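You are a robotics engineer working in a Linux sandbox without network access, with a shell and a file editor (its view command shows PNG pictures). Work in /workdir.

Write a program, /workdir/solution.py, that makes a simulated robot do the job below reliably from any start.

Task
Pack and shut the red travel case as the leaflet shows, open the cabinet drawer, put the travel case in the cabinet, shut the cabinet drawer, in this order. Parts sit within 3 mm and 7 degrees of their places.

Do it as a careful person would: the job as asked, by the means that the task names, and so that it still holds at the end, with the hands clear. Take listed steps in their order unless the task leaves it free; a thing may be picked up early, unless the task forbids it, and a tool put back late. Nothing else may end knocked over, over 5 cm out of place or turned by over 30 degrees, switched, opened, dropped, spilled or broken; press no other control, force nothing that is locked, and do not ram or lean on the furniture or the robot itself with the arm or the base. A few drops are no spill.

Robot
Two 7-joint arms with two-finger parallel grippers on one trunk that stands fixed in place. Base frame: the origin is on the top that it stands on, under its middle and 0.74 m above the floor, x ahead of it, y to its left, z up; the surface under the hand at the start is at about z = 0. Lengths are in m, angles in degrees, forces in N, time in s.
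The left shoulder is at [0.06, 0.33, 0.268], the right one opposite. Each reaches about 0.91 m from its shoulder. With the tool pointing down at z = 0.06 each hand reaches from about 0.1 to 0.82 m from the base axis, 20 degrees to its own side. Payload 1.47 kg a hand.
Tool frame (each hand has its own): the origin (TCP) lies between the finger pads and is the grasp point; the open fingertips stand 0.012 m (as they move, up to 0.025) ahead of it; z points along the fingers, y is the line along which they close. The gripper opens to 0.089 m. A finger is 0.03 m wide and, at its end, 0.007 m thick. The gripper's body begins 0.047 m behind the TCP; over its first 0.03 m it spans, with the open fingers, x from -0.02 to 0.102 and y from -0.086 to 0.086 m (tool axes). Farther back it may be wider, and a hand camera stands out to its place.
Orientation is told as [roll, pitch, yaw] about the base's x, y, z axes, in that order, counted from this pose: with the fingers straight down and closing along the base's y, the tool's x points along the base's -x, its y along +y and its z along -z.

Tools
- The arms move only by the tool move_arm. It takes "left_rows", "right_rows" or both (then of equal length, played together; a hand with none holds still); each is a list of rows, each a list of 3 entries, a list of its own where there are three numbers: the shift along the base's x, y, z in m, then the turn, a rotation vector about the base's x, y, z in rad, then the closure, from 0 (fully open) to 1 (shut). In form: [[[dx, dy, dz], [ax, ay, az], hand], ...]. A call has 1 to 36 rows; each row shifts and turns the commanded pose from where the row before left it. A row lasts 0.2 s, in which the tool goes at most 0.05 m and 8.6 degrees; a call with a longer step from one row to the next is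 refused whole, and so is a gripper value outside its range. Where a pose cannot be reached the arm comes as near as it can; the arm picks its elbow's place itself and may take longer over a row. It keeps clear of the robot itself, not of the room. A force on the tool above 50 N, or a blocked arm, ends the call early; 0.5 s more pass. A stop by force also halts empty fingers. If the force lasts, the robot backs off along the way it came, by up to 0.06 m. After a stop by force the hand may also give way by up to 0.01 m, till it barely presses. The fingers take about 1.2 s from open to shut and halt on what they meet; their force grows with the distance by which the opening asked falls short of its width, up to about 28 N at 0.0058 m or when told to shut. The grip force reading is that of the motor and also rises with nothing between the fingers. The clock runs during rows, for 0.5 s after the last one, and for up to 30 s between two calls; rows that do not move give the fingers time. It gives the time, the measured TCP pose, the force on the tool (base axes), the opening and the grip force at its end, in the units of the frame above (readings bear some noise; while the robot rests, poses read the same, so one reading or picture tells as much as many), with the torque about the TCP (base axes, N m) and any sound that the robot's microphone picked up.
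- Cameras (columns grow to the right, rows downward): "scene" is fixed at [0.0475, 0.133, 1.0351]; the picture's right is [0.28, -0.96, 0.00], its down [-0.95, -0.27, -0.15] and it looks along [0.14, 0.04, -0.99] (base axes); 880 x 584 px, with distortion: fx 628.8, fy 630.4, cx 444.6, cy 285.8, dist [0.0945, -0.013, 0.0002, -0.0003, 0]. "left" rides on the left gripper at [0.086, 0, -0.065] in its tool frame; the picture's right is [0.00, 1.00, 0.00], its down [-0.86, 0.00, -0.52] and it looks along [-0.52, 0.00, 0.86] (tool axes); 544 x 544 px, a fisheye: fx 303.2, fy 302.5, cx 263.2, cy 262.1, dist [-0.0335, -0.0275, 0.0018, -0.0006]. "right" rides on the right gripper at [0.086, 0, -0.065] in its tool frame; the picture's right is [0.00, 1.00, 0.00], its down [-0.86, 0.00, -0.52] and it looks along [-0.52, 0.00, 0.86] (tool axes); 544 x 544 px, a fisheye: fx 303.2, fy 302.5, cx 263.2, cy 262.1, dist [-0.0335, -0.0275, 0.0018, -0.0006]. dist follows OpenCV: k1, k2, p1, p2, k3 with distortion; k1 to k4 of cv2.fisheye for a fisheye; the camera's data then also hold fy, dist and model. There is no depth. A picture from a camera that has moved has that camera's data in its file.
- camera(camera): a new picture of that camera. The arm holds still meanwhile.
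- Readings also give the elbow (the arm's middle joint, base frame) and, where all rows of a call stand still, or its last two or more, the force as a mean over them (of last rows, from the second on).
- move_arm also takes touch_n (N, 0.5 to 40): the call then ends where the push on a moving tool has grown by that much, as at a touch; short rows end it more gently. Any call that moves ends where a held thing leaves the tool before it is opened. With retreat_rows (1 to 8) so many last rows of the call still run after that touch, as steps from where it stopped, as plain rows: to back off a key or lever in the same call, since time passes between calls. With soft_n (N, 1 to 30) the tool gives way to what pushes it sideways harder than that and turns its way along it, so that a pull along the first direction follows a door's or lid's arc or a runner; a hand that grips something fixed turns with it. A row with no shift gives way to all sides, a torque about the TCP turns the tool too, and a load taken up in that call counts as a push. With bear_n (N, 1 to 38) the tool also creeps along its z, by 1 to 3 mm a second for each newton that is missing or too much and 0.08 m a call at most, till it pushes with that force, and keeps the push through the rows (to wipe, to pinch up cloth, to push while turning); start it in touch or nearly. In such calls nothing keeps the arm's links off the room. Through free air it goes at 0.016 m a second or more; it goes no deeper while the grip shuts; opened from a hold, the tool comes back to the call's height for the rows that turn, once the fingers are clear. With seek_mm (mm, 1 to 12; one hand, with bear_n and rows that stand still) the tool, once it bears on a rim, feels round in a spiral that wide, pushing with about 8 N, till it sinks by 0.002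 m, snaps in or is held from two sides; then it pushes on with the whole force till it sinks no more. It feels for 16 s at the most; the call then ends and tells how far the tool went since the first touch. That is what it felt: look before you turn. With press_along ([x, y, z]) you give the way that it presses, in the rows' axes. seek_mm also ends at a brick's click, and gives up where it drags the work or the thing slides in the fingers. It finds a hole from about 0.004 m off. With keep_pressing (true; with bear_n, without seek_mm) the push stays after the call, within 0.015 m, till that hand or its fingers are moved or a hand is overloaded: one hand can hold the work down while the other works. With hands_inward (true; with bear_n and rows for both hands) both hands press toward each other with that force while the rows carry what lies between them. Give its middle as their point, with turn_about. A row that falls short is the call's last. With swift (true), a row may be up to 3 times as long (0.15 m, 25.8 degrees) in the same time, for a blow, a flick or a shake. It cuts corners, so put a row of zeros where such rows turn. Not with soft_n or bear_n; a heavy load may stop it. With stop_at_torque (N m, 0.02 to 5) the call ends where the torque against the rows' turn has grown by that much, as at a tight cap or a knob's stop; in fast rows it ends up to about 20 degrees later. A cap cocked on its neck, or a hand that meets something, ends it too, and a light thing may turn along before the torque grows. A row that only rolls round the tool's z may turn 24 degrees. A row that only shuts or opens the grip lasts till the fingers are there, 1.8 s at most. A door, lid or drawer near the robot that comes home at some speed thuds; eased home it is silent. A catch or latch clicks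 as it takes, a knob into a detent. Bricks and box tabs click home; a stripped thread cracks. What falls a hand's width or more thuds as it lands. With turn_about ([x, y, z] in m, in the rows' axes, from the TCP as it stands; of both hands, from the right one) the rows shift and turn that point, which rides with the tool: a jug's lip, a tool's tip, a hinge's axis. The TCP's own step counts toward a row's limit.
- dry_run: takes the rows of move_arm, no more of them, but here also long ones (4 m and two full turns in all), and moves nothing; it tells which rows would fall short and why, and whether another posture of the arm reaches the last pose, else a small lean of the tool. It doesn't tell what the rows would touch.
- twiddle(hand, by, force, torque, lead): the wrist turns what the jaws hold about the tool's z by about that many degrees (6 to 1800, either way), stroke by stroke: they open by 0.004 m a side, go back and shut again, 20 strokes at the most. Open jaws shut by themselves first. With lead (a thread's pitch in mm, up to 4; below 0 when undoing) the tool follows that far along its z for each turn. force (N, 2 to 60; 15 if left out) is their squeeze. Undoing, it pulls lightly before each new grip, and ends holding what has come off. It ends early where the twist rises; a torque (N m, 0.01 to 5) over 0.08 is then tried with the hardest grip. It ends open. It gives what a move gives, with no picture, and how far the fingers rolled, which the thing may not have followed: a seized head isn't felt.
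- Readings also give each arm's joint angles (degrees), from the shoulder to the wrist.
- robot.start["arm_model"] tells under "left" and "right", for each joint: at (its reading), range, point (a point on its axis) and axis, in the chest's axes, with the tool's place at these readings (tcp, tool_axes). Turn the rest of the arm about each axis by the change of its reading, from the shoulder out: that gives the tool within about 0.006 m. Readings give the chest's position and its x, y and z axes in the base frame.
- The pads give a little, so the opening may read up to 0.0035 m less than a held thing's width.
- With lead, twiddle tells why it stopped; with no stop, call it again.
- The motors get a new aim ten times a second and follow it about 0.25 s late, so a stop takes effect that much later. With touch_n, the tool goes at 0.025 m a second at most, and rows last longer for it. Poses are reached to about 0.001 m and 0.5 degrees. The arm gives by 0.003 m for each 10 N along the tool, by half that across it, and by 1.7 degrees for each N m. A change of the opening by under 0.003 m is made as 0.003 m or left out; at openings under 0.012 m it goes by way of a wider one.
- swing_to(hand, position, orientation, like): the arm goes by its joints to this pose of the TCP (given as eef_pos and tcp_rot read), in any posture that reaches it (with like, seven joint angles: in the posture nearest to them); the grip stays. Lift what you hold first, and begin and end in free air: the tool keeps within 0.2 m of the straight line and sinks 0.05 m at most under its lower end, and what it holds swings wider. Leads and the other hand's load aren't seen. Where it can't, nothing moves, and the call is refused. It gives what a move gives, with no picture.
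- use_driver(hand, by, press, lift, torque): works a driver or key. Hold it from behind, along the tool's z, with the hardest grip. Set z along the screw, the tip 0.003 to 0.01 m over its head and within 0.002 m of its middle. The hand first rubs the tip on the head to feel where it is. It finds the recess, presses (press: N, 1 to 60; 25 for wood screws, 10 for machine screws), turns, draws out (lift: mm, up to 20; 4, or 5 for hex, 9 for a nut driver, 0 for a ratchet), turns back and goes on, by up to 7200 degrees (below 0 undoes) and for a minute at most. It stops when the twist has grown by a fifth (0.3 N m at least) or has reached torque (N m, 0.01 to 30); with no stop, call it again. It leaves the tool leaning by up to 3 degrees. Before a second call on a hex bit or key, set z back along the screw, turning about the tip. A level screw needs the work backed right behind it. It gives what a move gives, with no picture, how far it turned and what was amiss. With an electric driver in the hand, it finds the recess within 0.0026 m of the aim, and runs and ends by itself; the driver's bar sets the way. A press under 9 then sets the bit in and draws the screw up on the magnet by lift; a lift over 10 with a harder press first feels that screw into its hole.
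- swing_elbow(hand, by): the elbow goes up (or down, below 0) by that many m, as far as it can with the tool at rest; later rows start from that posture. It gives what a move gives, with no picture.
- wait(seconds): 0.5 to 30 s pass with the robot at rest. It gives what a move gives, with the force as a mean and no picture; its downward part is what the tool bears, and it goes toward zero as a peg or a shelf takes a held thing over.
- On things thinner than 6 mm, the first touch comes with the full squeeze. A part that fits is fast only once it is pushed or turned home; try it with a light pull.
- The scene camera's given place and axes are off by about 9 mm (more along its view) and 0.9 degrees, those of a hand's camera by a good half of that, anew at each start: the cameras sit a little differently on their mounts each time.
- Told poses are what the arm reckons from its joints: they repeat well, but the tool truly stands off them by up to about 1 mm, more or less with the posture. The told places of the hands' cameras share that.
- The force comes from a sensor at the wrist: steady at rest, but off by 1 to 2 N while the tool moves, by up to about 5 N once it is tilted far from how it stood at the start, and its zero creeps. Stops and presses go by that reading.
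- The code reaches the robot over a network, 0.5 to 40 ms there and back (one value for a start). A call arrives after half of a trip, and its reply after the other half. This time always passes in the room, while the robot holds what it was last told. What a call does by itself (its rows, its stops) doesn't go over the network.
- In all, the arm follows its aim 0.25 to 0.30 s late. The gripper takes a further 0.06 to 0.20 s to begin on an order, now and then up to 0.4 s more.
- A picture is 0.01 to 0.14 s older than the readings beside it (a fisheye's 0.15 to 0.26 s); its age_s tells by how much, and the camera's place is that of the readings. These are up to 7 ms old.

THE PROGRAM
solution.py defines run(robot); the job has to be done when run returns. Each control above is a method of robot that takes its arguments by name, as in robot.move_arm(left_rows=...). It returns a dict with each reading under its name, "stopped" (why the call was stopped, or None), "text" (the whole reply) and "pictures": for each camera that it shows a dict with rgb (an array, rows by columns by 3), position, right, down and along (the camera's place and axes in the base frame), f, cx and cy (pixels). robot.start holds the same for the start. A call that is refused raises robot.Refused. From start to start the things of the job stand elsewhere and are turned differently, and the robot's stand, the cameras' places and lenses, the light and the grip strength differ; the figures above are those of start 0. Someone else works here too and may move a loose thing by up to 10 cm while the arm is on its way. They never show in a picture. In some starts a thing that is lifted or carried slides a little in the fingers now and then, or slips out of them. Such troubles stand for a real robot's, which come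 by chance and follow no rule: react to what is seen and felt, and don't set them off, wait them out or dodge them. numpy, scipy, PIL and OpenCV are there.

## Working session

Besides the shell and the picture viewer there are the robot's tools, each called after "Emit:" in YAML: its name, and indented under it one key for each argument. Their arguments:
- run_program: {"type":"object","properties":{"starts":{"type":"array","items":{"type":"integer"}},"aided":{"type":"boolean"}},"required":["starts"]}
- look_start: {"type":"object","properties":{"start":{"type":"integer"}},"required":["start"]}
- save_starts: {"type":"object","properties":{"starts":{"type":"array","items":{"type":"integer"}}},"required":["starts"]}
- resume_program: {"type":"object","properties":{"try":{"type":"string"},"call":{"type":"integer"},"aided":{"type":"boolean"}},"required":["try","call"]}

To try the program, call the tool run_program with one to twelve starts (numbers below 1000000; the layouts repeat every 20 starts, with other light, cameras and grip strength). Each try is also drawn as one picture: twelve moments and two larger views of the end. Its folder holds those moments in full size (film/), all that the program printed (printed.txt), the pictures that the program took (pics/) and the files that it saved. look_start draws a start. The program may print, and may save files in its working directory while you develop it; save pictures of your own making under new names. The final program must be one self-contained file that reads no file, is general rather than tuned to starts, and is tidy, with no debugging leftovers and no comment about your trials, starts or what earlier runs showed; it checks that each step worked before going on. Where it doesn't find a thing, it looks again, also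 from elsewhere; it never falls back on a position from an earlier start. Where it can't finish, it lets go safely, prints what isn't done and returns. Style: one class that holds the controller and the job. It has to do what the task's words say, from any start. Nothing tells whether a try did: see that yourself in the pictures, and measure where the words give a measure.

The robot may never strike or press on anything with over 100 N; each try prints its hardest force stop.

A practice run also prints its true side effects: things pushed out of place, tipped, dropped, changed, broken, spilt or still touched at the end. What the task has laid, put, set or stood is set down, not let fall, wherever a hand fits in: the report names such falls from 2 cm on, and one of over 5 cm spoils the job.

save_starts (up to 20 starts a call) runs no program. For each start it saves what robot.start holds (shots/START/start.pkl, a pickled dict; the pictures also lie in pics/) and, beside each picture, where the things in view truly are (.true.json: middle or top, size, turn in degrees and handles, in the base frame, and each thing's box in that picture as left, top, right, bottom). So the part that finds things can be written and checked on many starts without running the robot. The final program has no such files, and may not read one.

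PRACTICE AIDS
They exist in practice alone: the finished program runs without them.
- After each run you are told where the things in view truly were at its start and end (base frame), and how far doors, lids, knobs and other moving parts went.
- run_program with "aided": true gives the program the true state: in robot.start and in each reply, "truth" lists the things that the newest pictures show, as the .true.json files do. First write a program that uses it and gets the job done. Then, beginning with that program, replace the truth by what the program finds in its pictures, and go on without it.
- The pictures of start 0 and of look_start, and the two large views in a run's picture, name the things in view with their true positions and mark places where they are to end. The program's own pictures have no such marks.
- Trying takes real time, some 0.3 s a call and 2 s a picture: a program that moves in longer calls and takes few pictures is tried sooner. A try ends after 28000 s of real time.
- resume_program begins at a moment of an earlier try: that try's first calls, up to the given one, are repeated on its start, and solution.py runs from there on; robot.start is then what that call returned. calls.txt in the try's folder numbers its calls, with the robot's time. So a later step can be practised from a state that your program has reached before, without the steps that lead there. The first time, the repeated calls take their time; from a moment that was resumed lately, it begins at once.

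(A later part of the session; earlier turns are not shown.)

```bash
cd /workdir && cat dev/a_head.py dev/b_geo.py
```

```text
"""Pack the manicure set, shut its travel case and put the case away in the cabinet drawer.

Lengths are in mm and angles in degrees. A place is (x, y, yaw) on the table. A pose is
(x, y, z, yaw, pitch, roll) of a TCP: with all angles zero the fingers point down and the hand's
camera is on the side of the robot; a positive pitch raises the camera.
"""
from collections import namedtuple
from contextlib import contextmanager, suppress
from functools import partial
from itertools import product

import cv2
import numpy as np
from scipy.ndimage import gaussian_filter1d, map_coordinates
from scipy.optimize import least_squares
from scipy.spatial.transform import Rotation

Setback = RuntimeError

# ---------------------------------------------------------------------------------- the robot

SHOULDER = {'left': np.array([60., 330, 268]), 'right': np.array([60., -330, 268])}
OTHER = {'left': 'right', 'right': 'left'}
SIDE = {'left': 1, 'right': -1}
PARK = {'left': np.array([245., 680, 210, -118, 0, 0]), 'right': np.array([210., -610, 300, 118, 0, 0])}
LOOKOUTS = [('right', 300, -170), ('left', 300, 250), ('right', 330, -400), ('left', 330, 470),
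            ('right', 240, -60), ('left', 240, 100)]
COLUMNS = [(60, 330, 62), (60, -330, 62), (10, 0, 55)]  # x, y, radius
HAND_BALLS = np.array([[0, 0, 8, 17], [0, 42, -66, 30], [0, -42, -66, 30], [50, 0, -62, 24], [86, 0, -65, 21],
                       [0, 0, -120, 42], [0, 0, -180, 46], [0, 0, -247, 50]], float)  # x, y, z, radius
CAMERA = np.array([86., 0, -65])
SIGHT = np.array([-.309, 0, .951])  # the line of sight through the picture's free part
FULL_GAP = 88.8
FINGER = 7.  # thickness at the tip
PINCH = 20.5  # how far ahead of the TCP a tool is taken over from the other hand

# --------------------------------------------------------------------------------- the things

# The case's frame lies on the middle of its hinge, with y toward the lid. As the leaflet shows,
# each tool ends centred under the loop of its lane with its tip toward -x, the lid's tools first.
LOOP_X, LOOP_MOUTH = -22., -16.5
LID_FLOOR, BASE_FLOOR, RIM, HINGE, SHUT_HEIGHT = 6.7, 5., 13.4, 13.7, 27.5
HALF = 29.  # from the hinge to the middle of the shut case
RAIL_TOP = 18.
DRAWER_TRAVEL, DRAWER_FLOOR = 135., 23.5
BODY_PITCHES = (0, 12, 25)  # of a grip across the shut case

# lane: y in the case; berth: y on the rest; profile: (x, half width) from the tip to the rear;
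# grip and heel: x and height at which the fingertips hold and push the tool; feed: depth in the
# loop, first and last pitch and skew with which it is laid, so that the fingers clear the walls.
Tool = namedtuple('Tool', 'name lane floor berth length width height profile grip heel feed')
TOOLS = [
    Tool('cuticle pusher', 45.3, LID_FLOOR, -48, 80, 6, 4,
         [(-39.5, 1.2), (-34.5, 2.7), (-22.5, 1.2), (-16.5, 3), (24.5, 3), (27.5, 1.2), (34.5, 2), (40.5, .3)],
         (30, -.8), (24, 1.3), (19, -7, -2, -4.5)),
    Tool('ear pick', 28.8, LID_FLOOR, 48, 74, 5, 4,
         [(-37, .8), (-32, 2), (-29, .9), (-15, .9), (-9, 2.5), (36, 2.5), (37, 1.5)],
         (37.5, -1.8), (37, .5), (21, -7, -2.5, 0)),
    Tool('nail file', 12.3, LID_FLOOR, -16, 80, 9, 4,
         [(-40, .3), (-32, 3), (-25, 4), (-10, 4.4), (35, 4.6), (40, 2)],
         (41, -1), (39.5, .5), (20, -7.5, -2.5, 5)),
    Tool('fingernail clipper', -12.3, BASE_FLOOR, -80, 52, 10, 7,
         [(-26, 1.5), (-20, 3.2), (-10, 4.6), (0, 5), (26, 5)],
         (30, 2.7), (26, .8), (5, -10, -10, 0)),
    Tool('toenail clipper', -45.3, BASE_FLOOR, 16, 62, 12, 7,
         [(-31, 2), (-23, 4), (-12, 5.5), (0, 6), (31, 6)],
         (35, 2.7), (31, .8), (5, -8, -8, 0)),
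    Tool('tweezers', -28.8, BASE_FLOOR, 80, 78, 8, 5,
         [(-38, 1.8), (-29, 3.3), (-19, 4.1), (16, 4.1), (40, 1.3)],
         (22, -.6), (39, .5), (14, -6, -2, 0)),
]

# Boxes for keeping clear of things: half length along x, lowest y, highest y, top.
SOLIDS = {'case': [(70, -57, 57, 15)], 'shut case': [(70, -29, 29, 28)], 'rest': [(40, -100, 100, 25)],
          'cabinet': [(129, -94, 94, 92)], 'drawer': [(108, -89, 60, 63), (121, -89, -72, 77), (11, -118, -89, 55)]}


def rectangle(x0, x1, y0, y1):
    return np.array([[x0, y0], [x1, y0], [x1, y1], [x0, y1]], float)


def outline(corners, low, high, facing=1):
    """Stations (x, y, normal x, normal y, low z, high z) on the sides of a polygon."""
    stations = []
    for a, b in zip(corners, np.roll(corners, -1, 0)):
        length = np.linalg.norm(b - a)
        x, y = (b - a) / length
        stations += [[*(a + s * np.array([x, y])), facing * y, -facing * x, low, high]
                     for s in np.linspace(9, length - 9, 20 if length > 100 else 12)]
    return np.array(stations)


def leaflet_strip(up, columns, half, weight):
    """A level strip of the leaflet's leaning face, that far up from its lower edge."""
    y = .47 * up - 96.5
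    return Layer('pink', .88 * up, [rectangle(x - half, x + half, y - 5, y + 5) for x in columns], weight, 0)


# How things look from above: the cell of the finest search and layers of colour. A layer with a
# rim also asks that its colour ends at its polygons.
Layer = namedtuple('Layer', 'colour height polygons weight rim')
HALVES = [rectangle(-67.4, 67.4, 3.15, 54.2), rectangle(-67.4, 67.4, -54.2, -3.15)]
CABINET_TOP = rectangle(-126, 126, -91.5, 91.5)
PATTERNS = {
    'case': (1, [Layer('red', 11, HALVES, 1, 10), Layer('black', 10, [rectangle(-27, -17, -52, 52)], .3, 0)]),
    'shut case': (1, [Layer('red', 22, [rectangle(-69, 69, -27.5, 27.5)], 1, 10)]),
    'rest': (1, [Layer('brown', 6, [rectangle(-40, 40, -100, 100)], 1, 10),
                 Layer('blue', 22, [rectangle(-36, 36, 77, 83)], .3, 0)]),
    **dict.fromkeys(('cabinet', 'shut cabinet'), (2, [Layer('orange', 92, [CABINET_TOP], 1, 25)])),
    'drawer': (.5, [Layer('warm', 73, [rectangle(-110, 110, 0, 6)], 1, 0),
                    Layer('warm', 73, [rectangle(-110, 110, -6, 0)], -1, 0)]),
    'knob': (.5, [Layer('brass', 44, [rectangle(-11, 11, -6, 6)], 1, 4)]),
    'leaflet': (2, [leaflet_strip(up, (-133, 0, 133), 45, .25) for up in (48, 95, 172, 205)]
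                + [leaflet_strip(up, (0,), 200, -.3) for up in (8, 137)]
                + [leaflet_strip(up, (-200, -67, 67, 200), 8, -.3) for up in (72, 190)]),
}
PATTERNS.update({tool.name: (.4, [Layer('blue' if tool.name == 'tweezers' else 'light', .7 * tool.height, [
    np.array(tool.profile + [(x, -y) for x, y in tool.profile[::-1]], float)], 1, 2)]) for tool in TOOLS})

SPREADS = {'cabinet': 80, 'leaflet': 60}  # how far these may be turned from facing the robot

# Sharp edges for exact fits: the colour that ends at them, and their stations. A drawer that is
# nearly shut would pass for the cabinet's front edge, so the back edge serves then.
EDGES = {'case': ('green', np.vstack([outline(half, 11.7, RIM, -1) for half in HALVES])),
         'cabinet': ('orange', np.array([s for s in outline(CABINET_TOP, 86, 92) if s[1] < 30])),
         'shut cabinet': ('orange', np.array([s for s in outline(CABINET_TOP + [0, -1], 86, 92) if s[1] > -90]))}


# ----------------------------------------------------------------------------------- geometry

def at(place, x=0., y=0., z=0., yaw=0., pitch=0., roll=0.):
    """Poses given in the frame of a place, in the base frame. All arguments broadcast."""
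    place = np.asarray(place, float)
    cos, sin = np.cos(np.radians(place[..., 2])), np.sin(np.radians(place[..., 2]))
    return np.stack(np.broadcast_arrays(place[..., 0] + cos * x - sin * y, place[..., 1] + sin * x + cos * y,
                                        z, place[..., 2] + yaw, pitch, roll), -1)


def shifted(place, x=0., y=0., yaw=0.):
    return at(place, x, y, 0., yaw)[..., [0, 1, 3]]


def local(place, points):
    """x and y of points in the frame of a place."""
    cos, sin = np.cos(np.radians(place[..., 2])), np.sin(np.radians(place[..., 2]))
    x, y = points[..., 0] - place[..., 0], points[..., 1] - place[..., 1]
    return cos * x + sin * y, cos * y - sin * x


def axes(pose):
    turn = Rotation.from_euler('ZYX', pose[..., 3:].reshape(-1, 3), degrees=True)
    return (turn.as_matrix() * [-1, 1, -1]).reshape(pose.shape[:-1] + (3, 3))


def by(pose, point):
    """The pose that brings this point of the tool frame to where `pose` has the TCP."""
    return np.concatenate([pose[..., :3] - axes(pose) @ np.asarray(point, float), pose[..., 3:]], -1)


def raised(pose, height):
    return pose + np.multiply.outer(height, [0, 0, 1, 0, 0, 0])


def wrap(angle):
    return (angle + 180) % 360 - 180


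def ramp(value, zero, one):
    return np.clip((value - zero) / (one - zero), 0, 1)


def dot(a, b):
    return (a * b).sum(-1)


def unit(vector):
    return vector / (np.linalg.norm(vector, axis=-1, keepdims=True) + 1e-9)


def grid(*values):
    """All combinations of the values, one array for each argument."""
    return np.array(list(product(*values)), float).T


def fingertip(gap):
    """How far the fingertips stand ahead of the TCP."""
    return 25.2 - (gap - 18) ** 2 / 390


def footprint(name, place):
    """Points on the table around a thing."""
    half, y0, y1, _ = SOLIDS[name][0]
    x, y = grid(np.linspace(-half, half, 4), np.linspace(y0, y1, 4))
    return at(np.asarray(place)[..., None, :], x, y)[..., :3]


def distance(points, name, place):
    """From points to a thing; below zero inside it."""
    x, y = local(place, points)
    z = points[..., 2] + 0 * x
    if name == 'leaflet':
        return np.max([abs(x) - 210, z - 265, .47 * z - .88 * (y + 97)], 0)
    sides = np.array([[abs(x) - half, np.maximum(y0 - y, y - y1), z - top] for half, y0, y1, top in SOLIDS[name]])
    return (np.linalg.norm(np.maximum(sides, 0), axis=1) + np.minimum(sides.max(1), 0)).min(0)


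def clearance(points, things, columns=COLUMNS):
    """From points to the nearest of these things and the robot's columns."""
    shoulder = 15 * ramp(points[..., 2], 110, 150)
    return np.min([np.hypot(points[..., 0] - x, points[..., 1] - y) - radius - shoulder for x, y, radius in columns]
                  + [distance(points, name, place) for name, place in things.items()], 0)


def relief(case, rest):
    """What a dropped tool can come to lie on, as boxes (place, x0, x1, y0, y1, low, high)."""
    return ([(case, -70, 70, -57, 0, 0, BASE_FLOOR), (case, -70, 70, 0, 57, 0, LID_FLOOR)]
            + [(case, x - 2, x + 2, -56, 56, 0, RIM) for x in (-68.5, 68.5)]
            + [(case, -69, 69, y - half, y + half, 0, RIM) for y, half in ((-55.5, 2), (0, 3), (55.5, 2))]
            + [(rest, -40, 40, -100, 100, 0, 6)] + [(rest, x - 3, x + 3, -100, 100, 0, RAIL_TOP) for x in (-17.5, 17.5)])


def ground(points, boxes):
    """The height of what lies under points."""
    heights = []
    for place, x0, x1, y0, y1, _, high in boxes:
        x, y = local(place, points)
        heights.append(high * ((x0 < x) & (x < x1) & (y0 < y) & (y < y1)))
    return np.max(heights, 0)


def settled(places, length, boxes):
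    """The height of the middle and the rise per mm of rods (x, y, yaw, point of balance) that lie on boxes."""
    x, balance = np.linspace(2, length / 2, 11), places[:, 3:]
    before, behind = (ground(at(places[:, None], np.clip(balance + side * x, -length / 2, length / 2)), boxes)
                      for side in (-1, 1))
    rise = (behind[:, None] - before[..., None]) / (x + x[:, None])
    height = (before[..., None] + rise * x[:, None]).reshape(len(places), -1)
    rise = rise.reshape(height.shape)[np.arange(len(places)), height.argmax(1)]
    return height.max(1) - rise * balance[:, 0], rise


def hand_balls(pose, load=()):
    """Centres and radii of balls that cover a hand and the points that it holds (tool frame)."""
    balls = np.array([*HAND_BALLS, *([*point, 0] for point in load)])
    return pose[..., None, :3] + np.einsum('...ij,kj->...ki', axes(pose), balls[:, :3]), balls[:, 3]


def hand_clearance(pose, things, load=(), columns=()):
    """From a hand to the nearest thing or column."""
    centres, radii = hand_balls(pose, load)
    return (clearance(centres, things, columns) - radii).min(-1)


def hands_apart(poses, other):
    (centres, radii), (others, _) = hand_balls(poses), hand_balls(other)
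    return (np.linalg.norm(centres[..., None, :] - others, axis=-1) - radii[:, None] - radii).min((-1, -2))


def posture(hand, pose):
    """With the elbow up: the wrist from the shoulder, the wrist's bend, and the last joint's angle."""
    frame = axes(pose)
    ahead = frame[..., 2]
    flange = pose[..., :3] - 246.7 * ahead - SHOULDER[hand]
    forearm = flange * [1, 1, 0]
    for _ in range(5):
        outward = unit(forearm - dot(forearm, ahead)[..., None] * ahead)
        wrist = flange - 76 * outward
        span = np.linalg.norm(wrist, axis=-1, keepdims=True)
        rise = np.arcsin(unit(wrist)[..., 2:]) + np.arccos(np.clip((span ** 2 - 34786) / (595.4 * span), -1, 1))
        elbow = 297.7 * (np.cos(rise) * unit(wrist * [1, 1, 0]) + np.sin(rise) * [0, 0, 1])
        forearm = unit(wrist - elbow) - [0, 0, .2]
    bend = np.arccos(np.clip(dot(unit(forearm), ahead), -1, 1))
    twist = np.arctan2(-dot(outward, frame[..., 1]), dot(outward, frame[..., 0]))
    return wrist, np.degrees(bend), np.degrees(twist)


def room(hand, pose, things, load=()):
    """The least margin of a pose to the arm's limits, to the rest of the robot and to things."""
    wrist, bend, twist = posture(hand, pose)
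    span = np.linalg.norm(wrist, axis=-1)
    columns = COLUMNS + [(*SHOULDER[OTHER[hand]][:2], 77)]
    return np.min([span - 140, 635 - span, 2 * (bend - 10), 2 * (165 - bend), 2 * (172 - abs(twist)),
                   hand_clearance(pose, things, load, columns),
                   clearance(wrist + SHOULDER[hand], things, columns) - 52], 0)


def bearing(hand, points):
    return np.degrees(np.arctan2(points[..., 1] - SHOULDER[hand][1], points[..., 0] - SHOULDER[hand][0]))


def winding(hand, pose):
    """A pose's angles with the yaw told from the shoulder, on the branch that the last joint takes."""
    twist = posture(hand, pose)[2]
    return np.r_[twist + wrap(bearing(hand, pose) - pose[3] - 180 - twist), pose[4:]]


def routes(hand, start, goal):
    """Ways that rise from one pose, go level and sink to another, with their costs: dearer if they
    go higher or lower than the higher end, are bowed, or turn first or last instead of on the way."""
    first, last = winding(hand, start), winding(hand, goal)
    way = goal[:2] - start[:2]
    steps = np.linspace(0, 1, int(max(np.linalg.norm(way) / 40, abs(last - first).max() / 7.5)) + 2)[:, None]
    timings = [(steps, steps, 0), (np.vstack([0 * steps, steps]), np.vstack([steps, 1 + 0 * steps]), 2),
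               (np.vstack([steps, 1 + 0 * steps]), np.vstack([0 * steps, steps]), 2)]
    low, high = sorted((start[2], goal[2]))
    heights = np.r_[high + np.array([0, 15, 35, 70, 120, 190, 270]), np.arange(low, high - 30, 50)]
    for height, bow, (gone, turned, cost) in product(heights, (0, 100, -100), timings):
        points = start[:2] + gone * way + bow * np.sin(np.pi * gone) * unit(way[::-1] * [-1, 1])
        angles = first + turned * (last - first)
        angles[:, 0] = bearing(hand, points) - angles[:, 0] - 180
        up, down = (raised(end, np.arange(45, height - end[2], 45)) for end in (start, goal))
        yield (np.vstack([up, np.c_[points, np.full(len(points), height), angles], down[::-1]]),
               cost + abs(height - high) / 40 + abs(bow) / 30)
```

```bash
cd /workdir && cat dev/c_vis.py dev/d_plan.py
```

```text
# ------------------------------------------------------------------------------------- vision

def colours(rgb):
    """How much each pixel has of the colours of the things, balanced on the grey table."""
    image = cv2.GaussianBlur(rgb.astype(np.float32), (0, 0), .7) + 1
    darkest, brightest = image.min(2), image.max(2)
    grey = (darkest > .62 * brightest) & (darkest > 60)
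    red, green, blue = np.moveaxis(image / (np.median(image[grey], 0) if grey.any() else 150), 2, 0)
    warm, yellow = np.log(red / green), np.log(green / blue)
    brass = ramp(yellow, .6, .9) * ramp(warm, .55, .4)
    return {'green': green,
            'warm': ramp(warm, .1, .25),
            'red': ramp(warm, .3, .6) * ramp(yellow, .35, .15),
            'pink': ramp(warm, .08, .3) * ramp(yellow, .35, .15),
            'orange': ramp(warm, .3, .55) * ramp(yellow, .12, .35),
            'brass': brass,
            'brown': ramp(warm + yellow, 0, .1) * ramp(warm, .6, .45) * ramp(green, .65, .5),
            'blue': ramp(yellow, -.15, -.35),
            'black': ramp(warm, .6, .3) * ramp(green, .55, .4),
            'light': np.maximum(ramp(np.maximum(green, blue), .3, .55), brass)}


def make_view(picture, pose, gap, mount):
    """A hand's picture with its colours and the part of it that the gripper leaves free."""
    frame = Rotation.from_matrix([picture['right'], picture['down'], picture['along']]).as_matrix()
    view = {**picture, **colours(picture['rgb']), 'origin': 1000 * np.array(picture['position']),
            'frame': frame, 'mount': mount}
    rows, columns = np.indices(picture['rgb'].shape[:2])
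    view['seen'] = np.float32((np.hypot(columns - picture['cx'], rows - picture['cy']) < 295) & (rows < 440))
    tip, inner = fingertip(gap) + 3, gap / 2 - 2
    section = [(inner, tip), (inner + 13, tip), (inner + 22, tip - 35), (85, -47), (inner, -47)]
    for side in (1, -1):
        view['seen'] *= 1 - covered(view, pose[:3] + [[x, side * y, z] for x in (-17, 17) for y, z in section] @ axes(pose).T)
    return view


def covered(view, corners):
    """The pixels that a body with these corners covers."""
    return cv2.fillConvexPoly(0 * view['seen'], cv2.convexHull(np.int32(project(view, corners))), 1)


def masked(view, keep):
    return {**view, 'seen': view['seen'] * keep}


def on_red(view):
    """A view in which whatever is not the case's lining counts as a tool's colour."""
    return {**view, 'light': 1 - view['red'], 'blue': 1 - view['red']}


def project(view, points):
    """Fisheye pixels of points; the view's mount corrects the camera's told place and axes."""
    turn = Rotation.from_rotvec(np.radians(view['mount'][3:])).as_matrix()
    x, y, z = np.moveaxis(((points - view['origin']) @ view['frame'].T - view['mount'][:3]) @ turn, -1, 0)
    radius = np.hypot(x, y) + 1e-9
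    angle = np.minimum(np.arctan2(radius, z), 1.3)
    scale = angle * np.polyval([*view['dist'][::-1], 1], angle ** 2) / radius
    return np.stack([view['f'] * x * scale + view['cx'], view['fy'] * y * scale + view['cy']], -1)


def top_view(views, colour, points):
    """The mean colour at a grid of points, and which of them any view shows."""
    total = count = 0
    for view in views:
        pixels = project(view, points).astype(np.float32)
        seen = cv2.remap(view['seen'], pixels, None, cv2.INTER_LINEAR)
        total = total + seen * cv2.remap(view[colour].astype(np.float32), pixels, None, cv2.INTER_LINEAR)
        count = count + seen
    return total / np.maximum(count, 1), np.minimum(count, 1)


def stencils(polygons, rim, cell, radius):
    """Weights over the inside of polygons and over a rim round them."""
    inside = np.zeros((8 * radius + 4,) * 2, np.uint8)
    cv2.fillPoly(inside, [np.int32(np.round(16 * (4 * (p / cell + radius) + 1.5))) for p in polygons], 1, shift=4)
    near = cv2.distanceTransform(1 - inside, cv2.DIST_L2, 5) <= 4 * rim / cell
    masks = [cv2.resize(np.float32(mask), None, fx=.25, fy=.25, interpolation=cv2.INTER_AREA)
             for mask in (inside, near & (inside == 0))]
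    return [mask / max(mask.sum(), 1) for mask in masks]


def search(views, layers, centre, reach, yaws, cell, base):
    """The place on a grid round a centre at which the layers of a pattern fit best, and its score."""
    radius = int(max(np.linalg.norm(np.vstack(layer.polygons), axis=1).max() + layer.rim
                     for layer in layers) / cell) + 2
    far_x, far_y = np.broadcast_to(np.int32(np.divide(reach, cell)), 2)
    y, x = cell * np.mgrid[-far_y - radius:far_y + radius + 1, -far_x - radius:far_x + radius + 1]
    parts = []
    for colour, height, polygons, weight, rim in layers:
        image, seen = top_view(views, colour, at(centre, x, y, base + height)[..., :3])
        if colour == 'light':  # a light tool can't be told from the bare table behind it
            telling = 1 - cv2.morphologyEx(image, cv2.MORPH_OPEN, np.ones((int(8 / cell) * 2 + 1,) * 2))
            image, seen = image * telling, seen * telling
        inside, around = stencils(polygons, rim, cell, radius)
        parts += [(2 * image - seen, weight * inside), (image, -weight * around)] if rim else [(image, weight * inside)]
    scores = []
    for yaw in yaws:
        turn = cv2.getRotationMatrix2D((radius, radius), -float(yaw), 1)
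        scores.append(sum(cv2.matchTemplate(image, cv2.warpAffine(weights, turn, weights.shape), cv2.TM_CCORR)
                          for image, weights in parts))
    k, row, column = np.unravel_index(np.argmax(scores), np.shape(scores))
    return shifted(centre, cell * (column - far_x), cell * (row - far_y), yaws[k]), scores[k][row, column]


def match(views, name, centre, reach, spread, base=0.):
    """Where a thing is within a reach and a spread of yaw from a place, and how well it fits (up to 1)."""
    cell, layers = PATTERNS[name]
    place, _ = search(views, layers, centre, reach, np.arange(-spread, spread + 1, 5), 4 * cell, base)
    return search(views, layers, place, 6 * cell, np.arange(-5, 5.1, .5) if spread else [0], cell, base)


def silhouette(view, stations, place):
    """Pixels and pixel normals of a thing's outline as the camera sees it."""
    x, y, nx, ny, low, high = stations.T
    foot, top, along, outside = project(view, np.array([
        at(place, x, y, low), at(place, x, y, high), at(place, x - ny, y + nx, high),
        at(place, x + nx, y + ny, high)])[..., :3])
    normals = unit((along - top)[:, ::-1] * [-1, 1])
    normals *= np.sign(dot(outside - top, normals))[:, None]
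    return np.where((dot(foot - top, normals) > 0)[:, None], foot, top), normals


def trace(view, name, place, span):
    """The edges that a view shows within a span of pixels from a thing's outline."""
    colour, stations = EDGES[name]
    pixels, normals = silhouette(view, stations, place)
    offsets = np.arange(-span, span + .1, .25)
    lines = (pixels[:, None] + offsets[:, None] * normals[:, None]).T[::-1]
    fall = -4 * gaussian_filter1d(map_coordinates(view[colour], lines, order=1), 2, axis=0, order=1)
    best = fall.argmax(0)
    clear = (map_coordinates(view['seen'], lines, order=1).min(0) > .9) & (fall.max(0) > .05)
    clear &= (best > 0) & (best < len(offsets) - 1)
    return stations[clear], (pixels + offsets[best, None] * normals)[clear], normals[clear]


def solve(views, traces, place, mount, freedom, scale):
    """The place and, as far as it is free, the camera's mount that fit traced edges; and the misfit."""
    def misfits(values):
        trial = mount + freedom * values[3:] * [5, 5, 5, .5, .5, .5]
        return np.concatenate([dot(silhouette({**view, 'mount': trial}, stations, place + values[:3])[0] - marks,
                                   normals) for view, (stations, marks, normals) in zip(views, traces)]
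                              + [values * np.r_[.01, .01, .01, np.full(6, .3)]])

    result = least_squares(misfits, np.zeros(9), loss='cauchy', f_scale=scale, max_nfev=10 * len(views))
    return (place + result.x[:3], mount + freedom * result.x[3:] * [5, 5, 5, .5, .5, .5],
            np.median(abs(result.fun)))


def fit(view, name, place, freedom=0):
    """Refine a place on a thing's edges. Gives it with the traced edges, or None if they don't fit."""
    mount = view['mount']
    for span in (12, 6, 3, 2):
        edges = trace({**view, 'mount': mount}, name, place, span)
        if len(edges[0]) < 20:
            return None
        place, mount, misfit = solve([view], [edges], place, mount, freedom, max(.5, span / 5))
    return (place, edges) if misfit < .8 else None


def portrait(view, tool, places):
    """The shades on a tool that lies on the rest, and how far its blue reaches if it is blue."""
    x, y = grid(np.arange(-tool.length / 2 - 2, tool.length / 2 + 6, .5), np.linspace(-.6, .6, 5))
    points = at(places[..., None, :], x, y * np.interp(x, *np.array(tool.profile).T), RAIL_TOP + 2)
    pixels = project(view, points[..., :3]).T[::-1]
    green, blue = (map_coordinates(view[colour], pixels, order=1).T for colour in ('green', 'blue'))
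    return np.stack([np.log(green) * (abs(x) < tool.length / 2 - 3), blue], -1)


def unlikeness(view, tool, place, first):
    """How much a tool differs from its first portrait, at the best small shift from a place."""
    places = shifted(place, *grid(np.arange(-3, 3.1, .25), np.arange(-.8, .9, .2), np.arange(-1, 1.1, .5)))
    return np.sqrt(((portrait(view, tool, places) - first) ** 2).sum(-1).mean(-1)).min()


def hidden(view, place, x0, x1, y0, y1, low, high):
    """The pixels that a box covers."""
    corners, mask = rectangle(x0, x1, y0, y1), 0 * view['seen']
    x, y = np.linspace(corners, np.roll(corners, -1, 0), 12).T.reshape(2, -1)
    for z in np.linspace(low, high, 4):
        cv2.fillPoly(mask, [np.int32(project(view, at(place, x, y, z)[:, :3]).round())], 1)
    return mask


def oddities(view, case, rest, known):
    """A view in which 'light' is whatever belongs neither to the table, the case or the rest, nor
    to the known boxes. On the bare table, steel shows only by its edges."""
    board, inner = (hidden(view, rest, -x, x, -60 - x, 60 + x, 0, 6) for x in (43, 37))
    shell = hidden(view, case, -72, 72, -60, 60, 0, RIM)
    lining = sum(hidden(view, case, -65, 65, 5.5 * side, 52 * side, RIM, RIM) for side in (1, -1))
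    free = view['seen'] * (1 - np.max([hidden(view, *box) for box in known], 0))
    table = free * (1 - board) * (1 - shell)
    image = np.log(view['rgb'] + 8.)
    detail = abs(cv2.GaussianBlur(image, (0, 0), 1.2) - cv2.GaussianBlur(image, (0, 0), 2.5)).max(2)
    grain = np.median(detail[table > 0])
    edges = np.float32(cv2.erode(table, np.ones((5, 5))) * ramp(detail, 2 * grain + .002, 3 * grain + .01))
    disc = partial(cv2.getStructuringElement, cv2.MORPH_ELLIPSE)
    light = table * cv2.erode(cv2.dilate(edges, disc((15, 15))), disc((21, 21)))
    light += inner * np.maximum(view['brass'], view['light'] * (1 - view['brown'])) + lining * (1 - view['red'])
    return {**view, 'seen': free * np.minimum(table + inner + lining, 1), 'light': light}


def find_stray(views, tool, centre, reach, boxes, things):
    """The best fit of a tool to the oddities round a place, as (x, y, yaw, z, rise), and its score."""
    across, heights = np.arange(-reach - 45, reach + 46), np.arange(2, 33, 2)
    points = np.stack(np.meshgrid(centre[0] + across, centre[1] + across, heights, indexing='ij'), -1)
    evidence = 0
    for view in views:
        odd, seen = top_view([view], 'light', points.reshape(len(across), -1, 3))
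        evidence += (odd - .3 * seen).reshape(points.shape[:3]) / len(views)
    evidence[clearance(points[..., 0, :], things) < 30] = -1
    x = np.linspace(-.47, .47, 16) * tool.length
    half, ends = np.interp(x, *np.array(tool.profile).T), tool.length / 2 + np.array([4, 8])
    inside = np.r_[x, x], np.r_[half, -half] / 2
    outside = np.r_[x, x, ends, ends, -ends, -ends], np.r_[half + 3, -half - 3, np.zeros(8)]

    def evidence_at(lies, x, y):
        samples = at(lies[:, None], x / np.hypot(1, lies[:, 4:]), y, lies[:, 3:4] + x * lies[:, 4:] + tool.height / 2)
        return map_coordinates(evidence, ((samples[..., :3] - points[0, 0, 0]) / [1, 1, 2]).T, order=1, mode='nearest')

    chance = np.random.default_rng(0)
    odds = np.maximum(evidence.ravel(), 1e-3) ** 2
    places = np.c_[chance.choice(points.reshape(-1, 3), 20000, p=odds / odds.sum())[:, :2],
                   chance.uniform([centre[2] - 90, -10], [centre[2] + 90, 10], (20000, 2))]
    for spread in np.geomspace(4, .4, 7):
        lies = np.c_[places[:, :3], *settled(places, tool.length, boxes)]
        scores = evidence_at(lies, *inside).mean(0) - evidence_at(lies, *outside).clip(0).mean(0)
        best = places[np.argsort(-scores)[:100]]
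        places = np.vstack([best, best.repeat(30, 0) + chance.normal(0, spread, (3000, 4))])
        places[:, 3] = np.clip(places[:, 3], -10, 10)
    return lies[scores.argmax()], scores.max()


# ----------------------------------------------------------------- where the hands have to go

def sighting(point, span, yaw, pitch):
    """Poses from which the camera sees a point at that distance."""
    return by(at([*point[:2], 0], 0, 0, point[2], yaw, pitch), CAMERA + span * SIGHT)


def hinge_grip(case, x, flip):
    return at(case, x, 0, 34, flip)


def rest_grip(rest, end, flip):
    """Across the ends of the rails."""
    return at(rest, 0, 103 * end, 32, 90 + flip)


def withdrawal(pose, way):
    """From a grip back along the fingers, then up."""
    back = by(pose, [0, 0, way])
    return [back, raised(back, 35)]


def stray_grips(tool, lie, boxes):
    """Grips across a tool that lies anywhere, as (pose, x on the tool, gap, how far above the tool's
    underside the fingertips have to stay for what lies beside it)."""
    for x, gap, lean in product(np.linspace(-.3, .4, 8) * tool.length, tool.width + np.array([14, 7]), (0, 15, -15)):
        along, across = grid(np.linspace(-16, 16, 17), np.linspace(-1, 1, 17) * (gap / 2 + FINGER + 1))
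        slope, under = -np.tan(np.radians(lean)), lie[3] + x * lie[4]
        z = max((ground(at(lie, x + along, across), boxes) - along * slope).max(), under - 3)
        for flip, pitch in ((0, lean), (180, -lean)):
            yield by(at(lie, x, 0, z, flip, pitch), [0, 0, fingertip(gap)]), x, gap, z - under - 8 * abs(lie[4] - slope)


def spindle(hold, point):
    """For the other hand to take a held tool end on at a point of the holding hand's frame: a pose
    in front of the tool, the grip, and the grip after a quarter turn about the tool's length."""
    end_on = by(hold, np.negative(point)) - [0, 0, 0, 0, 90, 0]
    turn = Rotation.from_euler('ZYX', end_on[3:], degrees=True) * Rotation.from_euler('z', -90, degrees=True)
    poses = end_on, end_on, np.r_[end_on[:3], turn.as_euler('ZYX', degrees=True)]
    return np.array([by(pose, [0, 0, fingertip(0) + way]) for pose, way in zip(poses, (70, 0, 0))])


def holder(case, x, z):
    """With the fingertips over the case's front end, leaning away from it."""
    return by(at(case, x, 0, z, 0, -25), [0, 0, fingertip(58)])


def lid_grip(case, lifted, side):
    """With a corner of the fingertips on the lid's end wall, when the lid is lifted by that angle."""
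    cos, sin = np.cos(np.radians(lifted)), np.sin(np.radians(lifted))
    pitch = side * (46 + 8 * side - lifted)
    return by(at(case, 68.7, 36 * cos + 5.2 * sin, HINGE + 36 * sin - 5.2 * cos, 90 * side, pitch),
              [-15 * side, 0, 25.2])


def lid_arcs(case, step):
    """For either way round of the hand: a pose over the lid, the grips that raise it, and two that leave it."""
    arcs = [[lid_grip(case, lifted, side) for lifted in range(0, 103, step)] for side in (1, -1)]
    return np.array([[raised(grips[0], 40), *grips, *withdrawal(grips[-1], 18)] for grips in arcs])


def astride(case, ajar, flip):
    """The pose and gap with a finger on either side of the edge of a lid that is ajar by that angle."""
    cos, sin = np.cos(np.radians(ajar)), np.sin(np.radians(ajar))
    gap = (10 * cos + HINGE) / sin + 4
    return at(case, 35, gap / 2 - 57 * cos - 1, HINGE + 57 * sin - 10 + fingertip(gap), flip), gap


def body_grip(shut, base, flip, pitch):
    """Across the shut case, down over the walls of its lower half."""
    return by(at(shut, 0, 0, base + 8.5, flip, pitch), [0, 0, fingertip(56)])


def drawer_grips():
    """Grips in the drawer's frame, as (pose, gap before, width, least opening of the drawer)."""
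    knob = [(by(at([0, 0, 0], 0, -118, 44, 90 * side, -side * lean, roll), [0, 0, 12]), 45, 22, 0)
            for side, lean, roll in product((1, -1), (10, 25), (0, 20, -20, 35, -35))]
    panel = [(by(at([0, 0, 0], x, -83.5, 64, flip, pitch), [0, 0, 25]), 30, 12, 50)
             for x, flip, pitch in product((0, 70, -70), (0, 180), (0, 25))]
    return knob + panel


def packing_room(case, things):
    """The least margin of both hands' work at the open case."""
    work = [('left', holder(case, -72, 13)), ('right', at(case, 41, 0, 75))]
    work += [('right', at(case, x, y, 32, yaw)) for y in (-40, 40) for x, yaw in ((45, 0), (55, -90), (12, -90))]
    return np.min([room(hand, pose, things) for hand, pose in work]
                  + [clearance(footprint('case', case), things).min(-1)], 0)


def lid_room(hand, case, things):
    """The margin of a hand that raises and lowers the lid."""
    raising = room(hand, lid_arcs(case, 17), things).min(1)
    lowering = [room(hand, astride(case, 30, flip)[0], things) for flip in (0, 180)]
    return np.minimum(np.max(raising, 0), np.max(lowering, 0))


def drawer_strokes(cabinet, out, goal, things):
    """Ways to slide the drawer toward a goal as (hand, poses, gap, width, how far out at the end),
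    first those that get farthest and have most room."""
    stops, strokes = np.linspace(out, goal, 12), []
    for hand, (grip, gap, width, least) in product(SIDE, drawer_grips()):
        poses = at(shifted(cabinet, 0, -stops), *grip)
        margins = np.minimum.accumulate(np.min([room(hand, poses, things), room(hand, withdrawal(poses, 45)[1], things),
                                                np.where(stops < least, -1, 30)], 0))
        most = (margins > 0).sum()
        for count in range(most, 1, -3):
            worth = count + margins[count - 1] / 20 - abs(grip[5]) / 100
            strokes.append((-worth, (hand, poses[:count], gap, width, stops[count - 1])))
    return [stroke for _, stroke in sorted(strokes, key=lambda entry: entry[0])]


def drawer_limit(cabinet):
    """How far the drawer could come out before it meets the foot of a column of the robot."""
    stops = np.arange(2 * DRAWER_TRAVEL)
    free = np.min([distance(np.array([x, y, 0]), 'drawer', shifted(cabinet, 0, -stops)) - radius
                   for x, y, radius in COLUMNS], 0)
    return np.cumprod(free > 16).sum()


def berth_in_drawer(cabinet, out):
    """The place for the shut case at which a hand fits between the drawer's front and the cabinet."""
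    return shifted(cabinet, 0, -163 + (DRAWER_TRAVEL - out) / 2)


def body_room(hand, shut, base, things):
    """The margin of the best grip across the shut case."""
    return np.max([room(hand, body_grip(shut, base, flip, pitch), things)
                   for flip, pitch in product((0, 180), BODY_PITCHES)], 0)


def picking_room(rest, things):
    return np.min([room('right', at(rest, 35, y, z), things) for y in (-80, 0, 80) for z in (43, 90)], 0)


def sweep(start, goal):
    """Places along a straight slide, in the last but one axis."""
    return start + np.linspace(0, 1, 7)[:, None] * (goal - start)[..., None, :]


def spots(yaws):
    return grid(range(150, 451, 20), range(-260, 261, 20), yaws).T
```

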